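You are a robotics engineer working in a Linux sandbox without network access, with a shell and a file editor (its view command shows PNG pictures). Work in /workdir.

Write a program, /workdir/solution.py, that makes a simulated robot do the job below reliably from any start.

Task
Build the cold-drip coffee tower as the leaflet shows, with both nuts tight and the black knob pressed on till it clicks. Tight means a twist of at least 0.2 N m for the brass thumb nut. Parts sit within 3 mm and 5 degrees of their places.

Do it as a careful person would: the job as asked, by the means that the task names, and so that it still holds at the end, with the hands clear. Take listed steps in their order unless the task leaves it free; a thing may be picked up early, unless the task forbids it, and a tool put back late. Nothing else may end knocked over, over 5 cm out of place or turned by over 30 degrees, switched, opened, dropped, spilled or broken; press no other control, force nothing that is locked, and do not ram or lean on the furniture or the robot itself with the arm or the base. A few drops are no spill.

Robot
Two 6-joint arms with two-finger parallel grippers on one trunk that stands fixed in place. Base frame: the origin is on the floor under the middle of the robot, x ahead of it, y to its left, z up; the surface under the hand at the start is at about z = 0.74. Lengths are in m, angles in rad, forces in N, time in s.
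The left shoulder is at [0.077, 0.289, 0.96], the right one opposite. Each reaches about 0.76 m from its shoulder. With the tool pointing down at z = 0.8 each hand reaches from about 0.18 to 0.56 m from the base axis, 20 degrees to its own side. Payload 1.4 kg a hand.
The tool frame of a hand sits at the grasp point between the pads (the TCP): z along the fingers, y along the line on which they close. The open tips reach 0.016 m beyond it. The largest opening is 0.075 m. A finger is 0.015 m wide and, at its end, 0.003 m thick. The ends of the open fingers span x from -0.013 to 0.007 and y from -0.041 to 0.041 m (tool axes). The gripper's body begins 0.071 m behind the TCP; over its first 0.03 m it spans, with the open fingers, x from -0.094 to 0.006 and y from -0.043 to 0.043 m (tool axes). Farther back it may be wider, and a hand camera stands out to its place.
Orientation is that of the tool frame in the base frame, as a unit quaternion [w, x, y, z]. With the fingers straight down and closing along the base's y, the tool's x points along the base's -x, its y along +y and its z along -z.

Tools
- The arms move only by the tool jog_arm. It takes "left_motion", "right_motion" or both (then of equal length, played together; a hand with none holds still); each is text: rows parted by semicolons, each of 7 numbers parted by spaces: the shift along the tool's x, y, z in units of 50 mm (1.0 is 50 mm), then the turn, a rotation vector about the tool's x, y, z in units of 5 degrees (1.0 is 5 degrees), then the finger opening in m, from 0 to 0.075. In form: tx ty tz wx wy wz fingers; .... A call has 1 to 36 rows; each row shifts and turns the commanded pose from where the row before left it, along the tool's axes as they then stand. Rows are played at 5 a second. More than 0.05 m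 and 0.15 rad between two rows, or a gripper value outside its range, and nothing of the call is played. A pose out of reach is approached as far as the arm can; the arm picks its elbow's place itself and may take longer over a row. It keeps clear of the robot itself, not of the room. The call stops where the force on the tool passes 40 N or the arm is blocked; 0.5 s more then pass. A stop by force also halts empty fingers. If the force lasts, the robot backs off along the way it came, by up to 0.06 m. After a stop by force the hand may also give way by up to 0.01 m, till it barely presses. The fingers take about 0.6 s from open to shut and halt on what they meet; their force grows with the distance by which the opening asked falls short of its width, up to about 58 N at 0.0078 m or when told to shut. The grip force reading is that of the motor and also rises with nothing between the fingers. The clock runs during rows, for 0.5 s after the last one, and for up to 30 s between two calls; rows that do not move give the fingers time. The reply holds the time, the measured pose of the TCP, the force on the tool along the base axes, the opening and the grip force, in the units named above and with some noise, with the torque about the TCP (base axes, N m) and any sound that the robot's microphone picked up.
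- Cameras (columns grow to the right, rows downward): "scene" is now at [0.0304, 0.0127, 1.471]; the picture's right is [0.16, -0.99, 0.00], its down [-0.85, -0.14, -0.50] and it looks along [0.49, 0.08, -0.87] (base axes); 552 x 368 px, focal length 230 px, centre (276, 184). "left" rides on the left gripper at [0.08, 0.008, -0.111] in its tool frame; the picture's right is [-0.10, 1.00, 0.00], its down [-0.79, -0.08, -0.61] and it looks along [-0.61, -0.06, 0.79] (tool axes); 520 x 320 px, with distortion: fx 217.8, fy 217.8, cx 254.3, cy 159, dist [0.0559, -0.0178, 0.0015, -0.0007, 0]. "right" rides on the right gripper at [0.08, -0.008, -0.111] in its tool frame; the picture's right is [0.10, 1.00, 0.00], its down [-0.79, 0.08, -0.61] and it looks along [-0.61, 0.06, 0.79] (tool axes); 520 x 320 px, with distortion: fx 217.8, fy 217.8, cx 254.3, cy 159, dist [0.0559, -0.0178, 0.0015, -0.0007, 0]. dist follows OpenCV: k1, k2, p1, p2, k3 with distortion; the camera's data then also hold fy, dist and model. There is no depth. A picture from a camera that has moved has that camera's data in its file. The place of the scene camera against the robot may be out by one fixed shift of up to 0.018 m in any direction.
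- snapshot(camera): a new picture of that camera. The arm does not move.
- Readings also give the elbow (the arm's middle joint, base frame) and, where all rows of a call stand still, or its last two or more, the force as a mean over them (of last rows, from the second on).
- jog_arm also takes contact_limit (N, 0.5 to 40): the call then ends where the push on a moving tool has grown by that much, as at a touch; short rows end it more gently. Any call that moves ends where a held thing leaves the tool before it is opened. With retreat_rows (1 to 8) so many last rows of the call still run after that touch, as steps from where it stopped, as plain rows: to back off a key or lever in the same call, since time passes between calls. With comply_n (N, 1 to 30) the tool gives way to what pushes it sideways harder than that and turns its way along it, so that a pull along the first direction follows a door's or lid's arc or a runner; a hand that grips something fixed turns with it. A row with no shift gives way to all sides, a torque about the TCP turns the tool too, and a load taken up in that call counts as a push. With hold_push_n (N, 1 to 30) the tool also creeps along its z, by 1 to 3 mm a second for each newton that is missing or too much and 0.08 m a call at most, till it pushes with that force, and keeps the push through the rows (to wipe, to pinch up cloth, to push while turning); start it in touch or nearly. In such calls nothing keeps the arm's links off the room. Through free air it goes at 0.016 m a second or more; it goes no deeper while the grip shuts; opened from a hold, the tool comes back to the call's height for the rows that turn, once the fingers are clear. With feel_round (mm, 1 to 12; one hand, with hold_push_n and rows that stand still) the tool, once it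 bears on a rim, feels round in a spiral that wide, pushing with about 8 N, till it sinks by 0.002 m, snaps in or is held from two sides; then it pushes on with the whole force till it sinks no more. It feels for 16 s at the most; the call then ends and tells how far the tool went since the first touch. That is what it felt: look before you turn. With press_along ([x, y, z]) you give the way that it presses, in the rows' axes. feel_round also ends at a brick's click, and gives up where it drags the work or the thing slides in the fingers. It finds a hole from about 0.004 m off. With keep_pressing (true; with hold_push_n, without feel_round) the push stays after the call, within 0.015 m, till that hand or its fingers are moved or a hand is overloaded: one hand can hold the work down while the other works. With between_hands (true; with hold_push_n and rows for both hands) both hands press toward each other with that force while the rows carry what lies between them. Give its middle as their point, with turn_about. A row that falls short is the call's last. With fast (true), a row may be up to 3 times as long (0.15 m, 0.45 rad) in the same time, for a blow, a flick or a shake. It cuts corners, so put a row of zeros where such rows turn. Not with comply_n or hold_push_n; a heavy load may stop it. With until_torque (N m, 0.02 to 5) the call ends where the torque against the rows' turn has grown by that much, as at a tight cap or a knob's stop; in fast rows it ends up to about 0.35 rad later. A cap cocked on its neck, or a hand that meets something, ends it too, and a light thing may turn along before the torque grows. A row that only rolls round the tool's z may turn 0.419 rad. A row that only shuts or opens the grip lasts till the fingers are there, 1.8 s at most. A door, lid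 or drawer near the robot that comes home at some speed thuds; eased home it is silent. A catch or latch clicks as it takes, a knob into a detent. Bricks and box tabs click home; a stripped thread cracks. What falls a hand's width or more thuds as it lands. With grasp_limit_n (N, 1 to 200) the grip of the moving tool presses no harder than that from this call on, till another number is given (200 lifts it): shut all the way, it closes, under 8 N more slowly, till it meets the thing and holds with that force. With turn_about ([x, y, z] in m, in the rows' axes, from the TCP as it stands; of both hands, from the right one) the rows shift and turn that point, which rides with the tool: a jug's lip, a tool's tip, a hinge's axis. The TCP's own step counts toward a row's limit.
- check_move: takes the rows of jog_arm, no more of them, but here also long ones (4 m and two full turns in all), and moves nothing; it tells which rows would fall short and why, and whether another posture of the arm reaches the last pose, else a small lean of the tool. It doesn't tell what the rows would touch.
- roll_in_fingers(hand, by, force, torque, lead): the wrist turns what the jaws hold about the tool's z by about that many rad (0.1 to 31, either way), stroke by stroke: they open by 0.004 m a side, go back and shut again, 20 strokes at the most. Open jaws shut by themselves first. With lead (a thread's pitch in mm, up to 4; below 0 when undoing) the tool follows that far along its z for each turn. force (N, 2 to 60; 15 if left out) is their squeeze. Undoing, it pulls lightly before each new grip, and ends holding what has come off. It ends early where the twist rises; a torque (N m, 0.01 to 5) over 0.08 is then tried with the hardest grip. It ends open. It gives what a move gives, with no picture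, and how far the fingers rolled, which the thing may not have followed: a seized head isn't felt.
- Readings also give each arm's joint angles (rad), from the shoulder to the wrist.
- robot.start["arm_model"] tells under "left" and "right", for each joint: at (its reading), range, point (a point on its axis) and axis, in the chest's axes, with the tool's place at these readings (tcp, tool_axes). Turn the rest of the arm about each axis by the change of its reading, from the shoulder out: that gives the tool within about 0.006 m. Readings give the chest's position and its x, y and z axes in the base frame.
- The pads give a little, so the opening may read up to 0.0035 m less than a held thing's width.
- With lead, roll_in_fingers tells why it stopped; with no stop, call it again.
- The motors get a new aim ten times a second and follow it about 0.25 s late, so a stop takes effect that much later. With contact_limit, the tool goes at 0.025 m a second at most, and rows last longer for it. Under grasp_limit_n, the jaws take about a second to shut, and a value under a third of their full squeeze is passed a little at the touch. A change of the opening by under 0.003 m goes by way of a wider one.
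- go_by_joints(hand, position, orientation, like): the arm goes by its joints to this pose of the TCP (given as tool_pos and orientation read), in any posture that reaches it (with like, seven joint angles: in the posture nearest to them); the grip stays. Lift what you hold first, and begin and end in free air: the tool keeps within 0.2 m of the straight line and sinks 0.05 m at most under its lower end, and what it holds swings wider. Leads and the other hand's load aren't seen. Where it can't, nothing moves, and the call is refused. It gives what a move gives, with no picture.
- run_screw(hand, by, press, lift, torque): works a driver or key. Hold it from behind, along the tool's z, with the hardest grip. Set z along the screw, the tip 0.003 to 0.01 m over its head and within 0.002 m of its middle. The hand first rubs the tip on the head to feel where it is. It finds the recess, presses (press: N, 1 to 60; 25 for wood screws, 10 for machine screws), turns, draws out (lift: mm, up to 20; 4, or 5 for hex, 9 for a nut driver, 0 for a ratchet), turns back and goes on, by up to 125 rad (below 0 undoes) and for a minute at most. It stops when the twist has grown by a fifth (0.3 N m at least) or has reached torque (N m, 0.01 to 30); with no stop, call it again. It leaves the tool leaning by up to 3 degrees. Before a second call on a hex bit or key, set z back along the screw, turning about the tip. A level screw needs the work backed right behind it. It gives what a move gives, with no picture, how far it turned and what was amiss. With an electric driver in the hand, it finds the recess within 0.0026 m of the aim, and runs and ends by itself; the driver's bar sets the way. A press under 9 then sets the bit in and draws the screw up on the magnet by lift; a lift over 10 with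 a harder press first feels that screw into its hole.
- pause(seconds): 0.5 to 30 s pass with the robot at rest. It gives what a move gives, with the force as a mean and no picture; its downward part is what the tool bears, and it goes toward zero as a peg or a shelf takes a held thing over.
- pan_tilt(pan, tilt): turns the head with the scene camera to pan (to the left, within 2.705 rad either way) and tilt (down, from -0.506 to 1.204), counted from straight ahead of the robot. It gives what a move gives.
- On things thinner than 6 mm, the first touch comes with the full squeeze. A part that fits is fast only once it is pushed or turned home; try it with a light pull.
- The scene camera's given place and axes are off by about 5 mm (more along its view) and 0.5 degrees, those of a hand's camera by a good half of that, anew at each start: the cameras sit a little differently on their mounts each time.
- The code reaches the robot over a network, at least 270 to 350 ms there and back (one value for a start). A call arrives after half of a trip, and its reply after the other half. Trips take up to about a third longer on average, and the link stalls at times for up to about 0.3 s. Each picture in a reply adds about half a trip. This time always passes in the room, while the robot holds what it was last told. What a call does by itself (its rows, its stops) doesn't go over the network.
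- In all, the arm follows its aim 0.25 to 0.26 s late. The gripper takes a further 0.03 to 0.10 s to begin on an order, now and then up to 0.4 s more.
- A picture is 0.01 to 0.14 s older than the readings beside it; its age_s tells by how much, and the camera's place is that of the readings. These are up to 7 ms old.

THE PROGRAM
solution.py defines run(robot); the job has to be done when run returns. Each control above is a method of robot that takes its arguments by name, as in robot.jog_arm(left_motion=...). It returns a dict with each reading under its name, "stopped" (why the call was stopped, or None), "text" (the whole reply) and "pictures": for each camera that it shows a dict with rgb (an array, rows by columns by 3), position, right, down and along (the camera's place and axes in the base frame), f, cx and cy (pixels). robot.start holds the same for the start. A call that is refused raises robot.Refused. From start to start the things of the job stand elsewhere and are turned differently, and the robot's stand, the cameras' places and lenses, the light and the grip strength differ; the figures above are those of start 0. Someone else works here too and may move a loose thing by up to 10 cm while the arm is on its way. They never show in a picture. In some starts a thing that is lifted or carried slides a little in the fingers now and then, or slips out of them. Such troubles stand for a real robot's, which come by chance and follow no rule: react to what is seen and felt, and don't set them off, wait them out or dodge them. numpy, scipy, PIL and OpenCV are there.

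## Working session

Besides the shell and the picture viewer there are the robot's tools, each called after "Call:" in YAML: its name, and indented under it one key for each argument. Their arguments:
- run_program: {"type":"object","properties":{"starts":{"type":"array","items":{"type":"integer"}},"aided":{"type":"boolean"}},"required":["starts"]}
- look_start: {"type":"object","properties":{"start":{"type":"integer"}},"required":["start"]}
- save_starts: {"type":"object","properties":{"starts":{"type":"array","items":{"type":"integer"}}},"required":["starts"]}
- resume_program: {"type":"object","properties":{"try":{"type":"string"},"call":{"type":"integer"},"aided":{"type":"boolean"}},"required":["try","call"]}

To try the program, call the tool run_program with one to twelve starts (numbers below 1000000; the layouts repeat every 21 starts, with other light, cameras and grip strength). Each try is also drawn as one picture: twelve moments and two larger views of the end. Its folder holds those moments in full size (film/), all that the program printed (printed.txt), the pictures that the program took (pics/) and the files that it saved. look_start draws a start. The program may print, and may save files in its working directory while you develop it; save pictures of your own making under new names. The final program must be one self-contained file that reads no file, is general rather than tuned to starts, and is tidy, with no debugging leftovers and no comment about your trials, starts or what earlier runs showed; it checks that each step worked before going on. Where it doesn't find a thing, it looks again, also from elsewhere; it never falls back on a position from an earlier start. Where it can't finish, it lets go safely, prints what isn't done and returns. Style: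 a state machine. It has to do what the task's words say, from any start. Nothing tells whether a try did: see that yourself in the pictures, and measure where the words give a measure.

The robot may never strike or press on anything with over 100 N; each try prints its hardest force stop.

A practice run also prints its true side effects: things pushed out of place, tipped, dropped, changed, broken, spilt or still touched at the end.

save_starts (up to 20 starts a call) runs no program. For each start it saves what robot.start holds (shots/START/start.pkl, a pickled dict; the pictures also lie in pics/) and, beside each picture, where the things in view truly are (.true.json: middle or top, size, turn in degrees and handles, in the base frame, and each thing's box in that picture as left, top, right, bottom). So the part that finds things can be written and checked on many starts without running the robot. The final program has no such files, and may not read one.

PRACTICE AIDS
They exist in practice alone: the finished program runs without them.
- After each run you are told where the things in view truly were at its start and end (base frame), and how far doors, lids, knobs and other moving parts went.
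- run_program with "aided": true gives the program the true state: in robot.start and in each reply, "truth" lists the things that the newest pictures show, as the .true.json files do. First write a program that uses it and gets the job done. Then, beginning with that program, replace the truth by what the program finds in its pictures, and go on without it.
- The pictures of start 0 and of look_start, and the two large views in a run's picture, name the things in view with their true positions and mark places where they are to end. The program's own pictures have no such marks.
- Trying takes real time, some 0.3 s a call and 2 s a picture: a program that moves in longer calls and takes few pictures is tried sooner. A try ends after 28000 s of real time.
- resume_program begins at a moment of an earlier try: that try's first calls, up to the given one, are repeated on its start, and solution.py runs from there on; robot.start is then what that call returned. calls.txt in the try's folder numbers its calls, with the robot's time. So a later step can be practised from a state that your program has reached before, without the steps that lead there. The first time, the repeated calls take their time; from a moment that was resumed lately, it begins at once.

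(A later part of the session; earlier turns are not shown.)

```bash
cd /workdir; wc -l src/*.py; cat dev/x.py; cat src/k_build.py
```

```text
   214 src/a_math.py
   198 src/b_shapes.py
   100 src/c_parts.py
   118 src/d_view.py
   370 src/e_world.py
   255 src/f_find.py
   212 src/g_room.py
   214 src/h_arm.py
   381 src/i_plan.py
    93 src/j_eyes.py
   740 src/k_build.py
  2895 total
def PREPARE(b):
    b.jobs = [j for j in b.jobs if j.name == 'lower shelf']
def lower(self):
    arm = self.arm; L = 0.109; rng = np.random.default_rng(int(self.world.time)); Z = [0, 0, 0]
    def pose(h, dx=0, yaw=0):
        t = self.carrying(h); c = self.seat().p + h * UP
        return Pose(c + dx, turn(2, yaw)) @ t.shifted(-c)
    def tell(what): note('EXP', what, self.offset() / MM, arm.reading('wrist_force')); return self.offset()[2] < L - 0.0045
    k = np.arange(1, 25); ring = turn(2, k * np.pi / 4)[..., 0]; fade = np.minimum(np.minimum(k, 25 - k) / 4, 1)
    def A(e): arm.press(arm.readings(stack([pose(L - 0.005, e + 0.003 * f * r, 0.025 * f * np.sin(i * 1.25)) for i, f, r in zip(k, fade, ring)] + [pose(L - 0.009, e)])), self.point, Z, rest=1)
    def B(e):
        arm.press(arm.line(pose(L + 0.005, e)), self.point, Z, rest=1); arm.press(arm.line(pose(L - 0.014, e), pace=0.012), self.point, Z, rest=1)
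    def C(e): arm.press(arm.readings(stack([pose(L - 0.005, e, 0.05 * f * np.sin(i * np.pi / 4)) for i, f in zip(k, fade)] + [pose(L - 0.009, e)])), self.point, Z, rest=1)
    def D(e): arm.press(arm.readings(stack([pose(L - 0.003 + 0.005 * np.sin(i * 1.3), e + 0.003 * f * r) for i, f, r in zip(k, fade, ring)] + [pose(L - 0.009, e)])), self.point, Z, rest=1)
    n = 0
    for trial in range(15):
        arm.press(arm.line(pose(L + 0.005)), self.point, Z)
        self.touched(); self.look(); self.suit()
        note('EXP top', self.offset() / MM, self.world.pose(self.body).tilt / DEG)
        arm.press(arm.line(pose(L + 0.005)), self.point, Z)
        e = rng.normal(size=3) * [1, 1, 0] * 0.001
        pace = [0.003, 0.006, 0.012][trial % 3]
        arm.press(arm.line(pose(L - (0.009 if pace < 0.004 else 0.015), e), pace=pace), self.point, Z, rest=1)
        if tell('pace %.0f' % (pace / MM)): continue
        for j in range(4):
            f = [A, B, C, D][(n + j) % 4]; f(e)
            if tell('  var ' + f.__name__): break
        n += 1
    raise SystemExit('done')
Builder.lower = lower


# ---------------------------------------------------------------- the state machine

def tool_at(x, y, z, yaw, pitch):
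    return Pose((x, y, z), aim(yaw * DEG, pitch * DEG))


PARKED = {"left": tool_at(0.28, 0.3, 1.08, -5, 30), "right": tool_at(0.3, -0.42, 1.07, 5, 25)}
SURVEY = [{"left": tool_at(0.36, 0.31, 1.1, -15, 25), "right": tool_at(0.36, -0.26, 1.1, 25, 25)},
          {"left": tool_at(0.24, 0.26, 0.99, -10, 3), "right": tool_at(0.24, -0.1, 1.0, 15, 0)},
          {"left": tool_at(0.32, 0.27, 1.02, -50, 15), "right": tool_at(0.32, -0.12, 1.02, 50, 15)}]
PATIENCE, TIME_LIMIT = 8, 3600
THREAD_LEAD, THREAD_LENGTH = 1.25 * MM, 0.008
TIGHT, ENOUGH = 0.32, 0.23
HEMMED, STAGE = 0.055, 0.02


class Builder:
    """Each state is a method that returns the next state."""

    def __init__(self, robot):
        self.robot, self.world = robot, World(robot.start)
        self.arms = {hand: Arm(robot, self.world, hand) for hand in SIDE}
        self.eyes, self.jobs, self.plan = Eyes(robot, self.world), leaflet_jobs(), None
        self.setbacks = self.surveys = self.replans = self.pecks = self.wedges = self.strokes = 0
        self.failed, self.blocked, self.entered = [], False, False
        world = self.world
        for kind in PROBES:
            for _ in range(max(1, sum(job.kind == kind for job in self.jobs))):
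                world.add(kind)
        self.base, rack = world.of_kind("base")[0], world.of_kind("rack")[0]
        for pillar, (x, y) in zip(world.of_kind("pillar"), PEGS):
            world.put(pillar, rack, Pose(np.array([x, y, RACK_TOP]) * MM), spread(4e-4, 1e-4, 4e-3, 1e-3))
        world.put(world.of_kind("needle")[0], rack, IN_SOCKET, spread(4e-4, 1e-4, 8e-3, 1e-3))

    def step(self, state):
        """Runs one state. Trouble leads to recovery; too much of it, or of time, to a safe end."""
        endings = {self.let_go: self.withdraw, self.withdraw: self.report, self.report: None}
        if self.world.time > TIME_LIMIT and state not in endings:
            return self.let_go
        try:
            return state()
        except Exception as trouble:
            print(f"Setback in state {state.__name__}: {trouble}")
            note("SETBACK", state.__name__, trouble, "" if isinstance(trouble, Trouble) else __import__("traceback").format_exc())
            self.setbacks, self.blocked = self.setbacks + 1, isinstance(trouble, Blocked)
            self.failed += [self.plan] if self.plan else []
            return endings.get(state, self.recover if self.setbacks < PATIENCE + 3 else self.let_go)

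    # -- who and where

    @property
    def job(self):
        return self.plan.job

    @property
    def body(self):
        return self.plan.body

    @property
    def arm(self):
        return self.arms[self.plan.hand]

    @property
    def helper(self):
        return self.arms[OTHER[self.plan.hand]]

    @property
    def point(self):
        return self.world.pose(self.body).p

    def seat(self, job=None):
        """Where a job's part belongs: as near to its place on the base as the part that hosts it allows."""
        job = job or self.job
        if job.spot:
            return job.spot
        seat = self.world.pose(self.base) @ Pose(job.place)
        for host in [other.body for other in self.jobs if other.name == job.host and other.body]:
            astray = (self.world.pose(host).p - seat.p) * [1, 1, 0]
            seat = seat.shifted(unit(astray) * max(norm(astray) - job.play, 0))
        return seat

    def offset(self):
        """The part's place against its seat."""
        return self.point - self.seat().p

    def level(self):
        tipped = np.sin(self.body.pose.tilt) * min(max(radius_of(self.body), height_of(self.body) / 2), 0.04)
        return -0.005 < self.offset()[2] < 0.0025 and tipped < 0.003

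    def seated(self):
        """A part without play is kept in its place by what it sits in, so its height tells the most."""
        return self.job.fast and self.level() and norm(self.offset()[:2]) < (0.0026 if self.job.play else 0.0045)

    def landing(self):
        """Below what height above its seat the held part, or the fingertips, must have come down on the right thing."""
        grip = self.job.grip
        if not self.job.entry:
            return 0.004
        low = grip.tips * MM - lowest_tip(self.body.pose.inverse()) if grip.drop else 0
        return grip.drop + np.clip(low, 0, 0.002) + 0.0015

    def loose_jobs(self):
        """The finished jobs whose parts a touch can shift."""
        return [job for job in self.jobs if job.done and (job.play or job.kind in ("needle", "lid", "knob"))]

    def strayed(self):
        """A finished job whose part is off the tower's axis and can still be reached."""
        for job in self.loose_jobs():
            if job.play and job.visits < 2 and norm(job.body.pose.p[:2]) > (0.0018 if job.grip.pads else 0.0022):
                plan, world = job.plan, self.world
                room = Room(world, plan.hand, [other.body for other in self.loose_jobs()], alone=True)
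                tools = plan.tool(Pose(world.pose(job.body).p), np.array([plan.leave_yaw]))
                covered = job.kind == "filter" and any(other.done for other in self.jobs if other.kind == "dish")
                stages = [(Hand(world, plan.hand, job.grip.width + 0.004), steps_up(0.03), True)]
                if not covered and np.isfinite(column_costs(room, tools, stages)[0]):
                    return job
        return None

    def taking(self, height=0.0):
        """The tool's pose at this height above its hold on the part."""
        return self.plan.tool(stance(self.world.pose(self.body)), self.plan.take_yaw).shifted(height * UP)

    def riders(self, host):
        """The finished jobs whose parts ride on this job's part."""
        return [rider for job in self.jobs if job.done and job.host == host.name for rider in [job] + self.riders(job)]

    def clearing(self, tool=None):
        """How far the tool rises from its hold until the fingertips are well above the part and what rides on it."""
        bodies = [self.body] + [job.body for job in self.riders(self.job)]
        return max(clearing_height(body, self.world.pose(body), tool or self.taking()) for body in bodies)

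    def carrying(self, height):
        """The tool's pose that holds the part upright at this height above its seat."""
        seat, held = self.seat(), self.body.pose
        R = turn(2, self.plan.leave_yaw) @ self.plan.hold.R
        R = rot(self.plan.righting * np.cross(R @ held.R[:, 2], seat.R[:, 2])) @ R
        if not self.body.round:
            R = turn(2, wrap(seat.yaw - Pose(R=R @ held.R).yaw, np.pi)) @ R
        return Pose(seat.p + height * seat.R[:, 2] - R @ held.p, R)

    def suit(self):
        """Suits the tool's heading and lean at the seat to how the part has come to lie in the fingers."""
        plan, seat, options = self.plan, self.seat(), [(1e3, 0, self.plan.leave_yaw)]
        yaws = np.array([plan.leave_yaw])
        if self.body.round and not plan.sweep:
            yaws = seat.yaw + 3 * DEG * (round((plan.leave_yaw - seat.yaw) / (3 * DEG)) + np.arange(-4, 5))
        for plan.righting in (1, 0.5, 0):
            tool = self.carrying(0)
            take = Take(self.body, plan.hand, plan.pitch, Pose(seat.p, turn(2, plan.leave_yaw)).inverse() @ tool, None, None)
            costs = leave_costs(self.world, take, self.job, seat, yaws) + 10 * (yaws - plan.leave_yaw) ** 2
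            options += [(cost + ((tool @ self.body.pose).tilt / DEG) ** 2, plan.righting, yaw) for cost, yaw in zip(costs, yaws)]
            if costs.min() < 1:
                break
        _, plan.righting, plan.leave_yaw = min(options)
        note("suit", min(options)[0], plan.righting, plan.leave_yaw / DEG)

    # -- small moves

    def go(self, arm, goal, short_of=0.0):
        """Travels to a pose; the other arm makes way if it has to."""
        other = self.arms[OTHER[arm.hand]]
        rest = arm.travel(goal, short_of) or other.travel(PARKED[other.hand]) and arm.travel(goal, short_of)
        if rest is None:
            raise Trouble(f"no clear route for the {arm.hand} arm")
        return rest

    def park(self, arm):
        if way(arm.tool, PARKED[arm.hand]) > 0.03:
            self.go(arm, PARKED[arm.hand])

    def look(self):
        self.eyes.look(self.helper.hand, self.arm.hand)

    def touched(self):
        """Allows for the tower and the held part having been shifted by a touch."""
        if not self.job.spot:
            self.world.loosen(self.base, spread(0.0014, 0, 0, 0.012))
            for job in self.loose_jobs():
                self.world.loosen(job.body, spread(0.0007, 0, 0, 0))
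        if self.arm.held:
            self.world.loosen(self.body, SLIDE)

    def watch(self, *ways, elsewhere=False):
        """Sends the other hand's camera to where it sees the seat, clear of the work there."""
        job, plan, seat = self.job, self.plan, self.seat()
        mouth = seat.p + UP * (job.entry + np.linspace(-0.02, 0.03, 11))[:, None]
        ways = [plan.tool(Pose(seat.p + height * UP), plan.leave_yaw) for height in (job.entry, 0)] + [*ways]
        if plan.sweep:
            ways += list(plan.tool(Pose(seat.p), plan.leave_yaw + plan.sweep * np.linspace(-1, 1, 6)))
        if self.helper.opening < OPEN and way(self.helper.tool, PARKED[self.helper.hand]) < 0.03:
            self.helper.fingers(OPEN)
        for pose in watching_poses(self.world, self.helper.hand, mouth, ways, elsewhere)[:9:4]:
            if self.helper.visit(pose):
                break

    def close_in(self):
        """Comes down on the part from just above it and grips it."""
        arm, grip, body = self.arm, self.job.grip, self.body
        arm.glide(self.taking(self.clearing() - 0.005), self.taking(0.0015), pace=0.005)
        for _ in range(5):
            miss = self.taking().p - arm.tool.p
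            note("grasp miss", miss / MM)
            if norm(miss[:2]) < 0.0015 and abs(miss[2]) < 0.001:
                break
            arm.drive([arm.q + arm.trim(arm.tool.p, miss)])
        arm.fingers(grip.shut, grip.force)
        note("width", arm.width / MM, arm.reading("grasp_force"))
        if abs(arm.width - grip.width) > 0.005:
            raise Trouble(f"the fingers did not close on the {body.kind}")
        held = arm.tool.inverse() @ self.world.pose(body)
        held.p[1] = 0
        self.world.put(body, arm.hand, held, IN_HAND)
        arm.friction.forget(0.005)
        self.entered, self.pecks, self.wedges, body.lost_at = False, 0, 0, None

    def widest(self, tool):
        """How far the fingers can open around the part at this pose, and above it, without meeting anything else."""
        grip, room = self.job.grip, Room(self.world, self.arm.hand, [self.body] + [job.body for job in self.loose_jobs()])
        if grip.inside:
            return grip.opening

        def gap(opening):
            return room.gap(tool.shifted(np.outer(steps_up(0.03), UP)), Hand(self.world, room.hand, opening), True).min()

        least = 1.2 * MM if grip.width > HEMMED else min(gap(grip.release) - 0.3 * MM, 2 * MM)
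        return next((opening for opening in np.arange(grip.opening, grip.release, -0.002) if gap(opening) > least), grip.release)

    def lift_off(self, height):
        """Raises the fingers off the part; where their roots stick between the rods, they are narrowed a little."""
        arm = self.arm
        goal = arm.tool.shifted(height * UP)
        for _ in range(4 * (arm.width > HEMMED)):
            try:
                return arm.drive(arm.line(goal, pace=0.004), leeway=0.009)
            except Blocked:
                note("STUCK", arm.opening / MM, arm.width / MM, (goal.p - arm.tool.p) / MM)
                arm.narrow()
        arm.glide(goal, pace=0.004)

    def hand_over(self, height):
        """From now on the part belongs to the tower or the table, at this height above its seat."""
        body, job = self.body, self.job
        parent, astray = None if job.spot else self.base, self.offset() * [1, 1, 0]
        pose = Pose(self.seat().p + unit(astray) * min(norm(astray), 0.003) + height * UP, turn(2, self.world.pose(body).yaw))
        sigma = spread(0.002, 2e-4, 1e-3, 0.01) if job.spot else spread(0.0015, 0.002, 0.04, 0.01)
        self.world.put(body, parent, self.world.pose(parent).inverse() @ pose, sigma)
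        self.arm.friction.forget(0.005)
        job.body = body

    # -- states: finding and choosing

    def survey(self):
        """Seeks the parts whose place is unknown, from several places, and from others each time."""
        eyes, world, views, seen = self.eyes, self.world, [], {}
< truncated lines 300-491 >
... one that stays wedged on a rod is let slide alone."""
        arm, job = self.arm, self.job
        if not job.on_rods or self.offset()[2] > job.entry - 0.012:
            return self.peck
        arm.press(arm.line(self.carrying(self.offset()[2])), self.point, [0, 0, 0])
        self.touched()
        self.world.loosen(self.body, 3 * SLIDE)
        self.look()
        self.suit()
        note("EASE", self.offset() / MM, self.world.pose(self.body).tilt / DEG, self.eyes.fit(self.body))
        arm.press(arm.line(self.carrying(self.offset()[2] + 0.002), pace=0.003), self.point, [0, 0, 0])
        self.wedges += 1
        return self.lower if self.wedges < 4 else self.release

    def centre(self):
        """Brings a part that has play in its seat to the middle of it."""
        if self.job.play:
            self.look()
            for _ in range(5):
                miss = -self.offset() * [1, 1, 0]
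                note("centre", self.offset() / MM)
                if norm(miss) < 0.0008:
                    break
                self.arm.drive([self.arm.q + self.arm.trim(self.point, miss + max(0.0005 - self.offset()[2], 0) * UP)])
        return self.release

    def release(self):
        """Opens the fingers as far as there is room, and lifts them off the part."""
        arm, body, job = self.arm, self.body, self.job
        hold, rise = arm.tool.inverse() @ self.world.pose(body), self.clearing(arm.tool)
        arm.fingers(self.widest(arm.tool))
        note("release", arm.opening / MM, arm.width / MM)
        if arm.held:
            self.hand_over(0)
        self.touched()
        self.lift_off(max(rise, self.clearing(arm.tool)))
        if job.grip.width > 0.04 and Room(self.world, arm.hand, [body]).gap(stack([arm.tool]), arm.shape())[0] < 0.008:
            arm.fingers(0.02)
            if arm.width > job.grip.width - 0.005:
                self.world.put(body, arm.hand, hold, IN_HAND)
                job.body = None
                arm.fingers(job.grip.shut, job.grip.force)
                raise Trouble(f"the {job.name} has come up with the fingers")
        return self.check

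    def check(self):
        """Looks whether the part sits at its place."""
        body, job, eyes = self.body, self.job, self.eyes
        self.look()
        if job.spot:
            return self.choose
        for other in [job] + self.loose_jobs():
            if eyes.amiss(other.body):
                eyes.refit(other.body)
        note("CHECK", job.name, eyes.fit(body), (body.pose.p - job.place) / MM, body.pose.tilt / DEG, eyes.fit(*self.world.family(self.base)))
        if (eyes.amiss(body) and eyes.fit(body) < 0.25) if body.lost_at is None else (eyes.fit(body) or 0) < 0.45:
            body.known, job.body, body.lost_at = False, None, self.point + job.clear * UP
            raise Trouble(f"the {job.name} is not at its place")
        job.doubtful = not self.seated()
        if not job.fast or job.doubtful and self.setbacks < 3:
            raise Trouble(f"the {job.name} does not sit right")
        job.done, job.plan, body.built, self.setbacks = True, self.plan, True, 0
        print(f"{job.name}: seated at {self.world.time:.0f} s, {norm(body.pose.p - job.place) / MM:.1f} mm"
              f" and {body.pose.tilt / DEG:.1f} degrees from its place")
        middle = body.pose.outward(height_of(body) / 2 * UP[None])[0] - job.place
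        share = 1 if job in self.loose_jobs() else 0.3
        self.world.put(body, self.base, Pose(job.place + share * middle * [1, 1, 0], turn(2, body.pose.yaw)),
                       spread(6e-4, 3e-4, 2e-3, 4e-3))
        return self.choose

    # -- states: the nuts and the knob

    def swing(self):
        """The hand's angle about the nut's rod, from the middle of its sweep."""
        return wrap((self.arm.tool @ self.plan.hold.inverse()).yaw - self.plan.leave_yaw)

    def on_arc(self, angles):
        """Joint readings around the nut; the fingers reach deeper down it while it is still high."""
        frame = Pose(self.seat().p + max(self.offset()[2] - 0.0025, 0.001) * UP)
        return self.arm.readings(self.plan.tool(frame, self.plan.leave_yaw + angles))

    def arc(self, end, pace=0.11):
        """Joint readings that swing the hand about the nut's rod to this angle, starting and ending gently."""
        angles = np.linspace(self.swing(), end, 40)
        steps = np.maximum(abs(np.diff(self.on_arc(angles), axis=0)).max(1), 0.8 * abs(np.diff(angles)))
        rows = np.arange(int(steps.sum() / pace) + 3) + 0.5
        shares = np.cumsum(np.minimum(np.minimum(rows, rows[::-1]), 2.5))
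        return self.on_arc(np.interp(shares / shares[-1] * steps.sum(), np.r_[0, np.cumsum(steps)], angles))

    def thread(self):
        """Lets the nut down to the start of the thread."""
        arm = self.arm
        arm.press(arm.line(self.carrying(self.offset()[2] - 0.002), pace=0.003), self.point, -2 * UP)
        self.look()
        height = self.offset()[2]
        note("thread", self.offset() / MM, self.plan.sweep / DEG)
        if height > THREAD_LENGTH + 0.004:
            return self.peck
        arm.fingers(NUT_SPAN)
        self.hand_over(height)
        self.world.put(self.body, self.base, Pose(self.job.place + height * UP), spread(3e-4, 0.002, 0.01, 1e-3))
        self.strokes = 0
        return self.wind

    def look_at_nut(self):
        self.touched()
        self.world.loosen(self.body, spread(2e-4, 6e-4, 0.004, 0))
        self.look()
        note("LOOK", self.strokes, self.eyes.fit(self.body), self.offset() / MM, self.world.pose(self.base).p[:2] / MM, self.world.pose(self.base).yaw / DEG)

    def wind(self):
        """One stroke with a light grip: back with the fingers open, then on with the nut until it resists."""
        arm, body, sweep = self.arm, self.body, self.plan.sweep
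        arm.drive(self.arc(sweep, pace=0.13), NUT_SPAN)
        arm.anchor()
        if self.strokes % 3 == 0 or self.offset()[2] < 0.0018 and self.strokes % 2:
            self.look_at_nut()
        height, self.strokes = self.offset()[2], self.strokes + 1
        if self.strokes * sweep > 45:
            raise Trouble("the nut does not go down")
        near = height < 0.002
        options = {"grasp_limit_n": 16, "until_torque": 0.1} if near else {"grasp_limit_n": 8}
        push = 1.5 * (height > 0.006) + 0.7 * near
        try:
            free = arm.press(self.arc(-sweep, pace=0.08 if near else 0.11), self.point, -push * UP, rest=1, opening=0, **options)
        except Slipped:
            note("slipped")
            return self.tighten
        note("stroke", free, arm.reading("torque")[2] * 100, self.swing() / DEG, arm.width / MM)
        if abs(arm.width - self.job.grip.width) > 0.005:
            raise Trouble("the fingers missed the nut")
        body.pose = body.pose.shifted(-min(THREAD_LEAD * (sweep - self.swing()) / (2 * np.pi), max(height, 0)) * UP)
        resists = not free or near and arm.reading("torque")[2] > 0.14
        return self.tighten if resists or height < 0.001 and self.strokes % 3 == 0 else self.wind

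    def twist_on(self, angle, load):
        """Turns the hand a little about the rod against a load; tells the wrist's twist and what load the joints' lag shows."""
        arm, q = self.arm, self.arm.q
        ahead = np.diff(self.on_arc(self.swing() + np.array([0.05, -0.05])), axis=0)[0] / 0.1
        push = arm.load(self.point, -3 * UP * arm.gripping, -load * UP)
        arm.play([arm.friction.aim(q + angle * ahead, np.sign(ahead) * (abs(ahead) > 0.1)) + push] * 2)
        note("TW", load, self.swing() / DEG, arm.reading("torque") * 100, arm.reading("wrist_force"), ahead * 10, (arm.q - q) / MM, arm.width / MM)
        return arm.reading("torque")[2], np.clip(load + STIFFNESS * (q + angle * ahead - arm.q) @ ahead, 0, 0.65)

    def tighten(self):
        """Turns the nut on with a firm grip until the wrist's twist is well over what it reads with open fingers."""
        arm, job, span = self.arm, self.job, min(0.5, self.plan.sweep)
        arm.fingers(NUT_SPAN)
        arm.anchor()
        arm.drive(self.arc(span + 0.2))
        self.look_at_nut()
        arm.drive(self.arc(span + 0.08))
        tare = np.clip(np.mean([self.twist_on(0.025, 0)[0] for _ in range(3)][1:]), 0.09, 0.25)
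        arm.fingers(0, 45)
        met, twist, load, strained = [(tare, 0.1)] * 2, 0, 0.1, 0
        while not job.fast and len(met) < 60 and self.swing() > -span:
            if abs(arm.width - job.grip.width) > 0.005:
                raise Trouble("the fingers missed the nut")
            before = self.swing()
            met.append(self.twist_on(0.035 if twist < 0.12 else 0.02, load))
            twist, load = np.mean(met[-3:], 0) - [tare, 0]
            strained += (before - self.swing()) * (twist > ENOUGH)
            job.fast = twist > TIGHT or twist > ENOUGH and strained > 0.25
        note("TARE", tare)
        if job.fast:
            print(f"{job.name}: tightened with {twist:.2f} N m")
        arm.fingers(NUT_SPAN)
        self.look_at_nut()
        return self.release if job.fast else self.wind

    def click(self):
        """Presses the knob on, harder and harder, until it clicks."""
        arm = self.arm
        home = arm.line(self.carrying(0.002), pace=0.003)[-1]
        for force in (3, 6, 10, 14, 19):
            if not arm.clicked:
                arm.play([arm.friction.aim(home) + arm.load(self.point, -force * UP)] * 3)
                note("CLICK", force, self.offset() / MM, arm.reading("wrist_force"))
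        arm.play([arm.friction.aim(arm.q)] * 2)
        self.touched()
        if not arm.clicked:
            self.world.loosen(self.body, 2 * SLIDE)
            self.look()
        self.job.fast = arm.clicked or self.offset()[2] < 0.001
        print("knob: " + ("clicked" if arm.clicked else "no click was heard"))
        return self.release if self.job.fast else self.peck

    # -- states: after a setback, and at the end

    def recover(self):
        """Finds out what the hands still hold, and goes on from there."""
        for arm in self.arms.values():
            arm.anchor()
        if self.plan is None:
            return self.choose
        arm, body, job = self.arm, self.body, self.job
        if self.blocked:
            self.world.loosen(self.base, spread(0.004, 0, 0, 0.04))
            self.look()
        over_seat = self.entered or norm(self.offset()[:2]) < 0.008 and not lying(self.seat())
        if arm.held and arm.gripping:
            self.world.loosen(body, 3 * SLIDE)
            if lying(self.seat()):
                return self.lay
            if self.blocked and self.entered and job.on_rods and job.fast:
                return self.release
            if over_seat and self.offset()[2] < job.clear + 0.004:
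                arm.glide(arm.tool.shifted((job.clear + 0.01 - self.offset()[2]) * UP))
            return self.put_down if self.blocked or self.failed.count(self.plan) > 1 or self.setbacks >= PATIENCE else self.carry
        if arm.held:
            body.lost_at = self.point
            if over_seat:
                self.hand_over(np.clip(self.offset()[2], 0, THREAD_LENGTH) * (job.kind == "nut"))
            else:
                self.world.put(body, None, self.world.pose(body), IN_HAND)
                body.known = False
        elif self.blocked and arm.width > HEMMED and arm.opening > HEMMED:
            arm.narrow()
        elif arm.gripping:
            arm.fingers(job.grip.opening if job.grip.inside else min(arm.width + 0.008, OPEN))
        return self.revisit if job.body and self.setbacks < PATIENCE else self.choose

    def revisit(self):
        """Comes back to a part that is on the tower but not yet as it should be."""
        arm, job = self.arm, self.job
        self.plan.take_yaw, self.strokes = self.plan.leave_yaw, 0
        self.go(arm, self.taking(self.clearing() + 0.004))
        self.watch()
        self.touched()
        self.world.loosen(self.body, spread(0.002, 0.003, 0.05, 0))
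        self.look()
        note("revisit", self.eyes.fit(self.body), self.offset() / MM, self.body.pose.tilt / DEG)
        if job.spot or self.eyes.amiss(self.body) or self.seated() and (not job.play or norm(self.offset()[:2]) < 0.0014):
            return self.check
        if job.kind == "nut":
            arm.fingers(NUT_SPAN)
            arm.glide(self.taking())
            return self.wind
        level = job.fast and self.level()
        arm.fingers(self.widest(self.taking()))
        self.close_in()
        job.body, self.entered = None, level
        return self.centre if level and job.play else self.peck

    def put_down(self):
        """Sets the held part on a free spot, so that it can be taken another way."""
        plan, yaw = self.plan, (self.arm.tool @ self.plan.hold.inverse()).yaw
        take = Take(self.body, plan.hand, plan.pitch, plan.hold, np.array([yaw]), np.zeros(1))
        options = aside_plans(self.world, self.body, [take], plan.origin)
        if not options:
            raise Trouble(f"there is no room to put the {self.body.kind} down")
        tried = [other.job.spot.p for other in self.failed if other.job.spot]
        self.plan = min(options, key=lambda option: option.cost + 10 * sum(norm(option.job.spot.p - p) < 0.02 for p in tried))
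        self.plan.origin = plan.origin
        self.park(self.helper)
        return self.carry

    def let_go(self):
        """Lowers whatever a hand still holds until it bears on something, and leaves it there."""
        for arm in self.arms.values():
            if arm.gripping:
                arm.anchor()
                down = arm.tool.shifted(min(TABLE_Z + 0.016 - arm.tool.p[2], 0) * UP)
                if arm.held:
                    arm.play(arm.aims(arm.line(down, pace=0.005))[0], contact_limit=5)
                    self.world.put(arm.held, None, self.world.pose(arm.held), IN_HAND)
                arm.fingers(0.004 if arm.opening > arm.width else min(arm.width + 0.012, OPEN))
        return self.withdraw

    def withdraw(self):
        """Takes both hands clear and has a last look at the tower."""
        for arm in self.arms.values():
            self.park(arm)
        self.eyes.look("scene", *SIDE)
        return self.report

    def report(self):
        undone = [job.name for job in self.jobs if not job.done or job.doubtful
                  or job.play and job.kind != "filter" and norm(job.body.pose.p[:2]) > 0.003]
        note("FINAL", *[(job.name, job.body.pose.p[:2] / MM) for job in self.loose_jobs()])
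        if undone:
            print("Not done: " + ", ".join(undone))
        elif self.eyes.amiss(*self.world.family(self.base)):
            print("All parts were seated, but the last pictures do not show the tower as it should be.")
        else:
            print("The tower is built, both nuts are tight and the knob is pressed home.")


def run(robot):
    builder = Builder(robot)
    state = builder.survey
    while state:
        state = builder.step(state)
```

```bash
cd /workdir; sed -n 255,465p src/k_build.py
```

```text
        """Seeks the parts whose place is unknown, from several places, and from others each time."""
        eyes, world, views, seen = self.eyes, self.world, [], {}
        sought, first = [body for body in world.bodies if not body.known], not self.base.known
        for arm in self.arms.values():
            arm.anchor()
            if not first:
                self.park(arm)
                arm.fingers(OPEN)
        for poses in SURVEY:
            for hand, arm in self.arms.items():
                arm.visit(poses[hand].shifted(world.rng.uniform(-0.06, 0.06, 3) * [1, 1, 0] * bool(self.surveys)))
            new = [eyes.picture(camera) for camera in ([*SIDE] if views else ["scene", *SIDE])]
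            if first and not views:
                eyes.seek(new[:1], first)
            eyes.study(new)
            views += new
            for body in sought:
                seen[body] = seen.get(body, []) + eyes.seen.get(body, [])
        for body in sought:
            body.known = body.known and fit_of(seen[body]) >= 0.5
        eyes.seek(views, first)
        self.surveys += 1
        return self.choose

    def choose(self):
        """Plans the next step of the leaflet, unless a part that is already on needs to be set right."""
        self.plan = None
        if self.setbacks >= PATIENCE:
            return self.let_go
        job = self.strayed()
        if job:
            note("STRAYED", job.name, job.body.pose.p / MM)
            job.done, job.body.built, job.visits, self.plan = False, False, job.visits + 1, job.plan
            self.park(self.helper)
            return self.revisit
        job = next((job for job in self.jobs if not job.done), None)
        if job is None:
            return self.withdraw
        parts = [body for body in self.world.present() if body.kind == job.kind and not body.built]
        if len(parts) < sum(other.kind == job.kind and not other.done for other in self.jobs) and (not parts or self.setbacks < 2):
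            self.setbacks += 1
            return self.survey
        self.plan = best_plan(self.world, job, self.seat(job), parts, self.failed) if self.base.known else None
        if self.plan is None:
            self.setbacks += 2
            return self.survey
        note("PLAN", self.job.name, self.plan.hand, round(self.plan.pitch / DEG), self.plan.take_cost, self.plan.cost, round(self.plan.take_yaw / DEG), round(self.plan.leave_yaw / DEG), round(self.plan.sweep / DEG))
        self.park(self.helper)
        return self.approach

    # -- states: taking a part to its seat

    def approach(self):
        """Looks at the part from well above, then from just over it."""
        arm, eyes, body = self.arm, self.eyes, self.body
        self.go(arm, lookout(self.world, arm.hand, self.taking(self.clearing() + 0.004)))
        arm.anchor()
        arm.fingers(self.job.grip.opening)
        eyes.moved, settled = [], self.replans >= 3
        eyes.look(arm.hand, "scene")
        if (settled or not eyes.moved) and not eyes.amiss(body):
            self.go(arm, self.taking(self.clearing() + 0.004))
            eyes.look(arm.hand)
        note("approach", eyes.fit(body))
        self.replans = self.replans + 1 if eyes.moved and not settled else 0
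        if self.replans:
            return self.choose
        if eyes.amiss(body) and (body.parent is None or eyes.fit(body) < 0.25):
            body.known, body.decoys = False, body.decoys[-1:] + [self.point]
            raise Trouble(f"the {body.kind} is not where it was")
        return self.grasp

    def grasp(self):
        """Takes the part and lifts it, a little away from the wall if it stands by it."""
        table, pose = self.world.table, self.world.pose(self.body)
        if pose.p[2] < TABLE_Z + 0.003 and not lying(pose):
            self.plan.origin = standing(*pose.p[:2], pose.yaw)
        self.close_in()
        away = max(radius_of(self.body) + 0.005 - table.wall_gap(self.point), 0) * self.body.round
        self.arm.glide(self.arm.tool.shifted(self.job.grip.lift * UP - min(away, 0.005) * table.pose.R[:, 1]))
        return self.lay if lying(self.seat()) else self.carry

    def lay(self):
        """Lays a fallen part down again with its new heading."""
        arm, goal = self.arm, self.plan.tool(self.seat(), self.plan.leave_yaw)
        self.go(arm, goal.shifted(0.015 * UP))
        arm.press(arm.line(goal, pace=0.004), self.point, [0, 0, 0])
        arm.fingers(self.job.grip.opening)
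        self.world.put(self.body, None, self.seat(), spread(0.006, 2e-4, 1e-3, 0.1))
        self.setbacks += 1
        self.lift_off(self.clearing(arm.tool))
        return self.check

    def carry(self):
        """Brings the part near its seat, looks how it lies in the fingers, and takes it over the seat."""
        arm, hover = self.arm, self.job.clear + HOVER
        self.suit()
        rest = self.go(arm, self.carrying(hover), short_of=0.012)
        self.watch(*rest[::len(rest.p) // 3 + 1])
        self.world.loosen(self.body, SLIDE)
        self.look()
        note("carry", self.eyes.fit(self.body), self.offset() / MM, self.body.pose.p / MM, self.world.pose(self.body).tilt / DEG)
        self.suit()
        if way(arm.tool, self.carrying(hover)) > 0.008:
            self.go(arm, self.carrying(hover))
            self.world.loosen(self.body, SLIDE)
        self.entered, self.pecks = False, 0
        return self.align

    def align(self):
        """Sets the wrist so that a dip of the shoulder alone takes the part through the mouth of its seat."""
        arm, job = self.arm, self.job
        for _ in range(2):
            arm.glide(self.carrying(job.entry + 0.005), pace=0.004)
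            self.look()
            if way(arm.tool, self.carrying(self.offset()[2])) < 0.007 and norm(self.offset()[:2]) < 0.003:
                break
            self.suit()
        aside = turn(2, 2.4 * self.pecks)[:, 0] * 0.0008 * max(self.pecks - 1, 0) ** 0.6
        for _ in range(8):
            swing = None if self.body.round else wrap(self.seat().yaw - self.world.pose(self.body).yaw, np.pi)
            steps = arm.trim(self.point, job.entry * UP - self.offset() + aside, swing)
            dip = jacobian(arm.hand, arm.q, self.point)[2, 1]
            height = -steps[1] * dip
            note("align", self.eyes.fit(self.body), self.offset() / MM, self.world.pose(self.body).tilt / DEG, steps / MM,
                 self.world.doubt(self.body, self.base, self.point) / MM)
            steps[1] = 0 if 0.002 < height < 0.008 else (0.004 - height) / dip
            steps[abs(steps) < [0, 0, 0, 0.0025, 0.0028, 0.006]] = 0
            if not steps.any():
                break
            arm.drive([arm.q + steps])
        return self.enter

    def enter(self):
        """Dips the part into the mouth of its seat; where it lands on the rim instead, it is aimed anew."""
        arm, job = self.arm, self.job
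        dip = jacobian(arm.hand, arm.q, self.point)[2, 1]
        step = (job.entry - 0.004 - self.offset()[2]) / dip * np.eye(6)[1]
        arm.heard = ""
        arm.press(arm.q + np.outer(np.arange(1, 6) / 5, step), self.point, [0, 0, 0], rest=1)
        note("enter", self.offset() / MM - [0, 0, job.entry / MM], arm.reading("wrist_force"))
        depth = max(job.entry - 0.008, 0)
        for force in (1.5, 3.0):
            if self.offset()[2] < depth + job.grip.drop + 0.0015 and (depth or force > 2):
                break
            arm.press(arm.line(self.carrying(depth), pace=0.003), self.point, -force * UP)
            note("press", self.offset() / MM - [0, 0, job.entry / MM], arm.reading("wrist_force"))
        self.touched()
        self.entered = self.offset()[2] < max(job.entry - (0.005 if job.entry > 0.015 else 0.0025), self.landing())
        if not self.entered and not (job.kind == "knob" and arm.clicked):
            return self.peck
        if not job.fast:
            return self.thread if job.kind == "nut" else self.click
        return self.lower if depth else self.centre

    def peck(self):
        """Lifts the part off the rim for another try, now and then seen from another side."""
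        self.pecks += 1
        if self.pecks > 6:
            raise Trouble(f"the {self.job.name} does not go in")
        self.arm.glide(self.arm.tool.shifted(max(self.job.entry + 0.005 - self.offset()[2], 0.005) * UP))
        self.entered = False
        if self.pecks % 2 == 0:
            self.watch(elsewhere=True)
            self.touched()
        return self.align

    def lower(self):
        """Lets the part down in short stages, and stirs it near its seat; the last bit of a rod it may slide alone."""
        arm = self.arm
        if self.offset()[2] > 0.05 and not self.body.round:
            self.look()
            self.suit()
        while self.offset()[2] > STAGE + 0.008:
            height = self.offset()[2] - STAGE
            arm.press(arm.line(self.carrying(height)), self.point, [0, 0, 0], rest=1)
            note("stage", (self.offset() - height * UP) / MM, height / MM, arm.reading("wrist_force"))
            if norm(self.offset() - height * UP) > 0.009:
                return self.ease
        arm.press(arm.line(self.carrying(0.006), self.carrying(0.002), pace=0.007), self.point, [0, 0, 0], rest=2)
        note("lower", self.offset() / MM, arm.reading("wrist_force"))
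        for force in (2.0, 3.0, 4.5):
            goal = self.carrying(max(self.offset()[2] - 0.006, 0))
            stir = 0.0015 * turn(2, np.arange(1, 17) * np.pi / 4)[..., 0] if force > 2 else np.zeros((2, 3))
            arm.press(arm.readings(goal.shifted(stir)), self.point, -force * UP)
            note("lower2", self.offset() / MM, arm.reading("wrist_force"))
            if self.offset()[2] < (0.013 if self.job.on_rods else 0.002):
                return self.centre
            self.touched()
        self.look()
        return self.release if self.offset()[2] < min(0.015, self.job.entry - 0.01) else self.ease

    def ease(self):
        """Takes the load off a part that has caught, and rights it; one that stays wedged on a rod is let slide alone."""
        arm, job = self.arm, self.job
        if not job.on_rods or self.offset()[2] > job.entry - 0.012:
            return self.peck
        arm.press(arm.line(self.carrying(self.offset()[2])), self.point, [0, 0, 0])
        self.touched()
        self.world.loosen(self.body, 3 * SLIDE)
        self.look()
        self.suit()
        note("EASE", self.offset() / MM, self.world.pose(self.body).tilt / DEG, self.eyes.fit(self.body))
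        arm.press(arm.line(self.carrying(self.offset()[2] + 0.002), pace=0.003), self.point, [0, 0, 0])
        self.wedges += 1
        return self.lower if self.wedges < 4 else self.release

    def centre(self):
        """Brings a part that has play in its seat to the middle of it."""
        if self.job.play:
            self.look()
```

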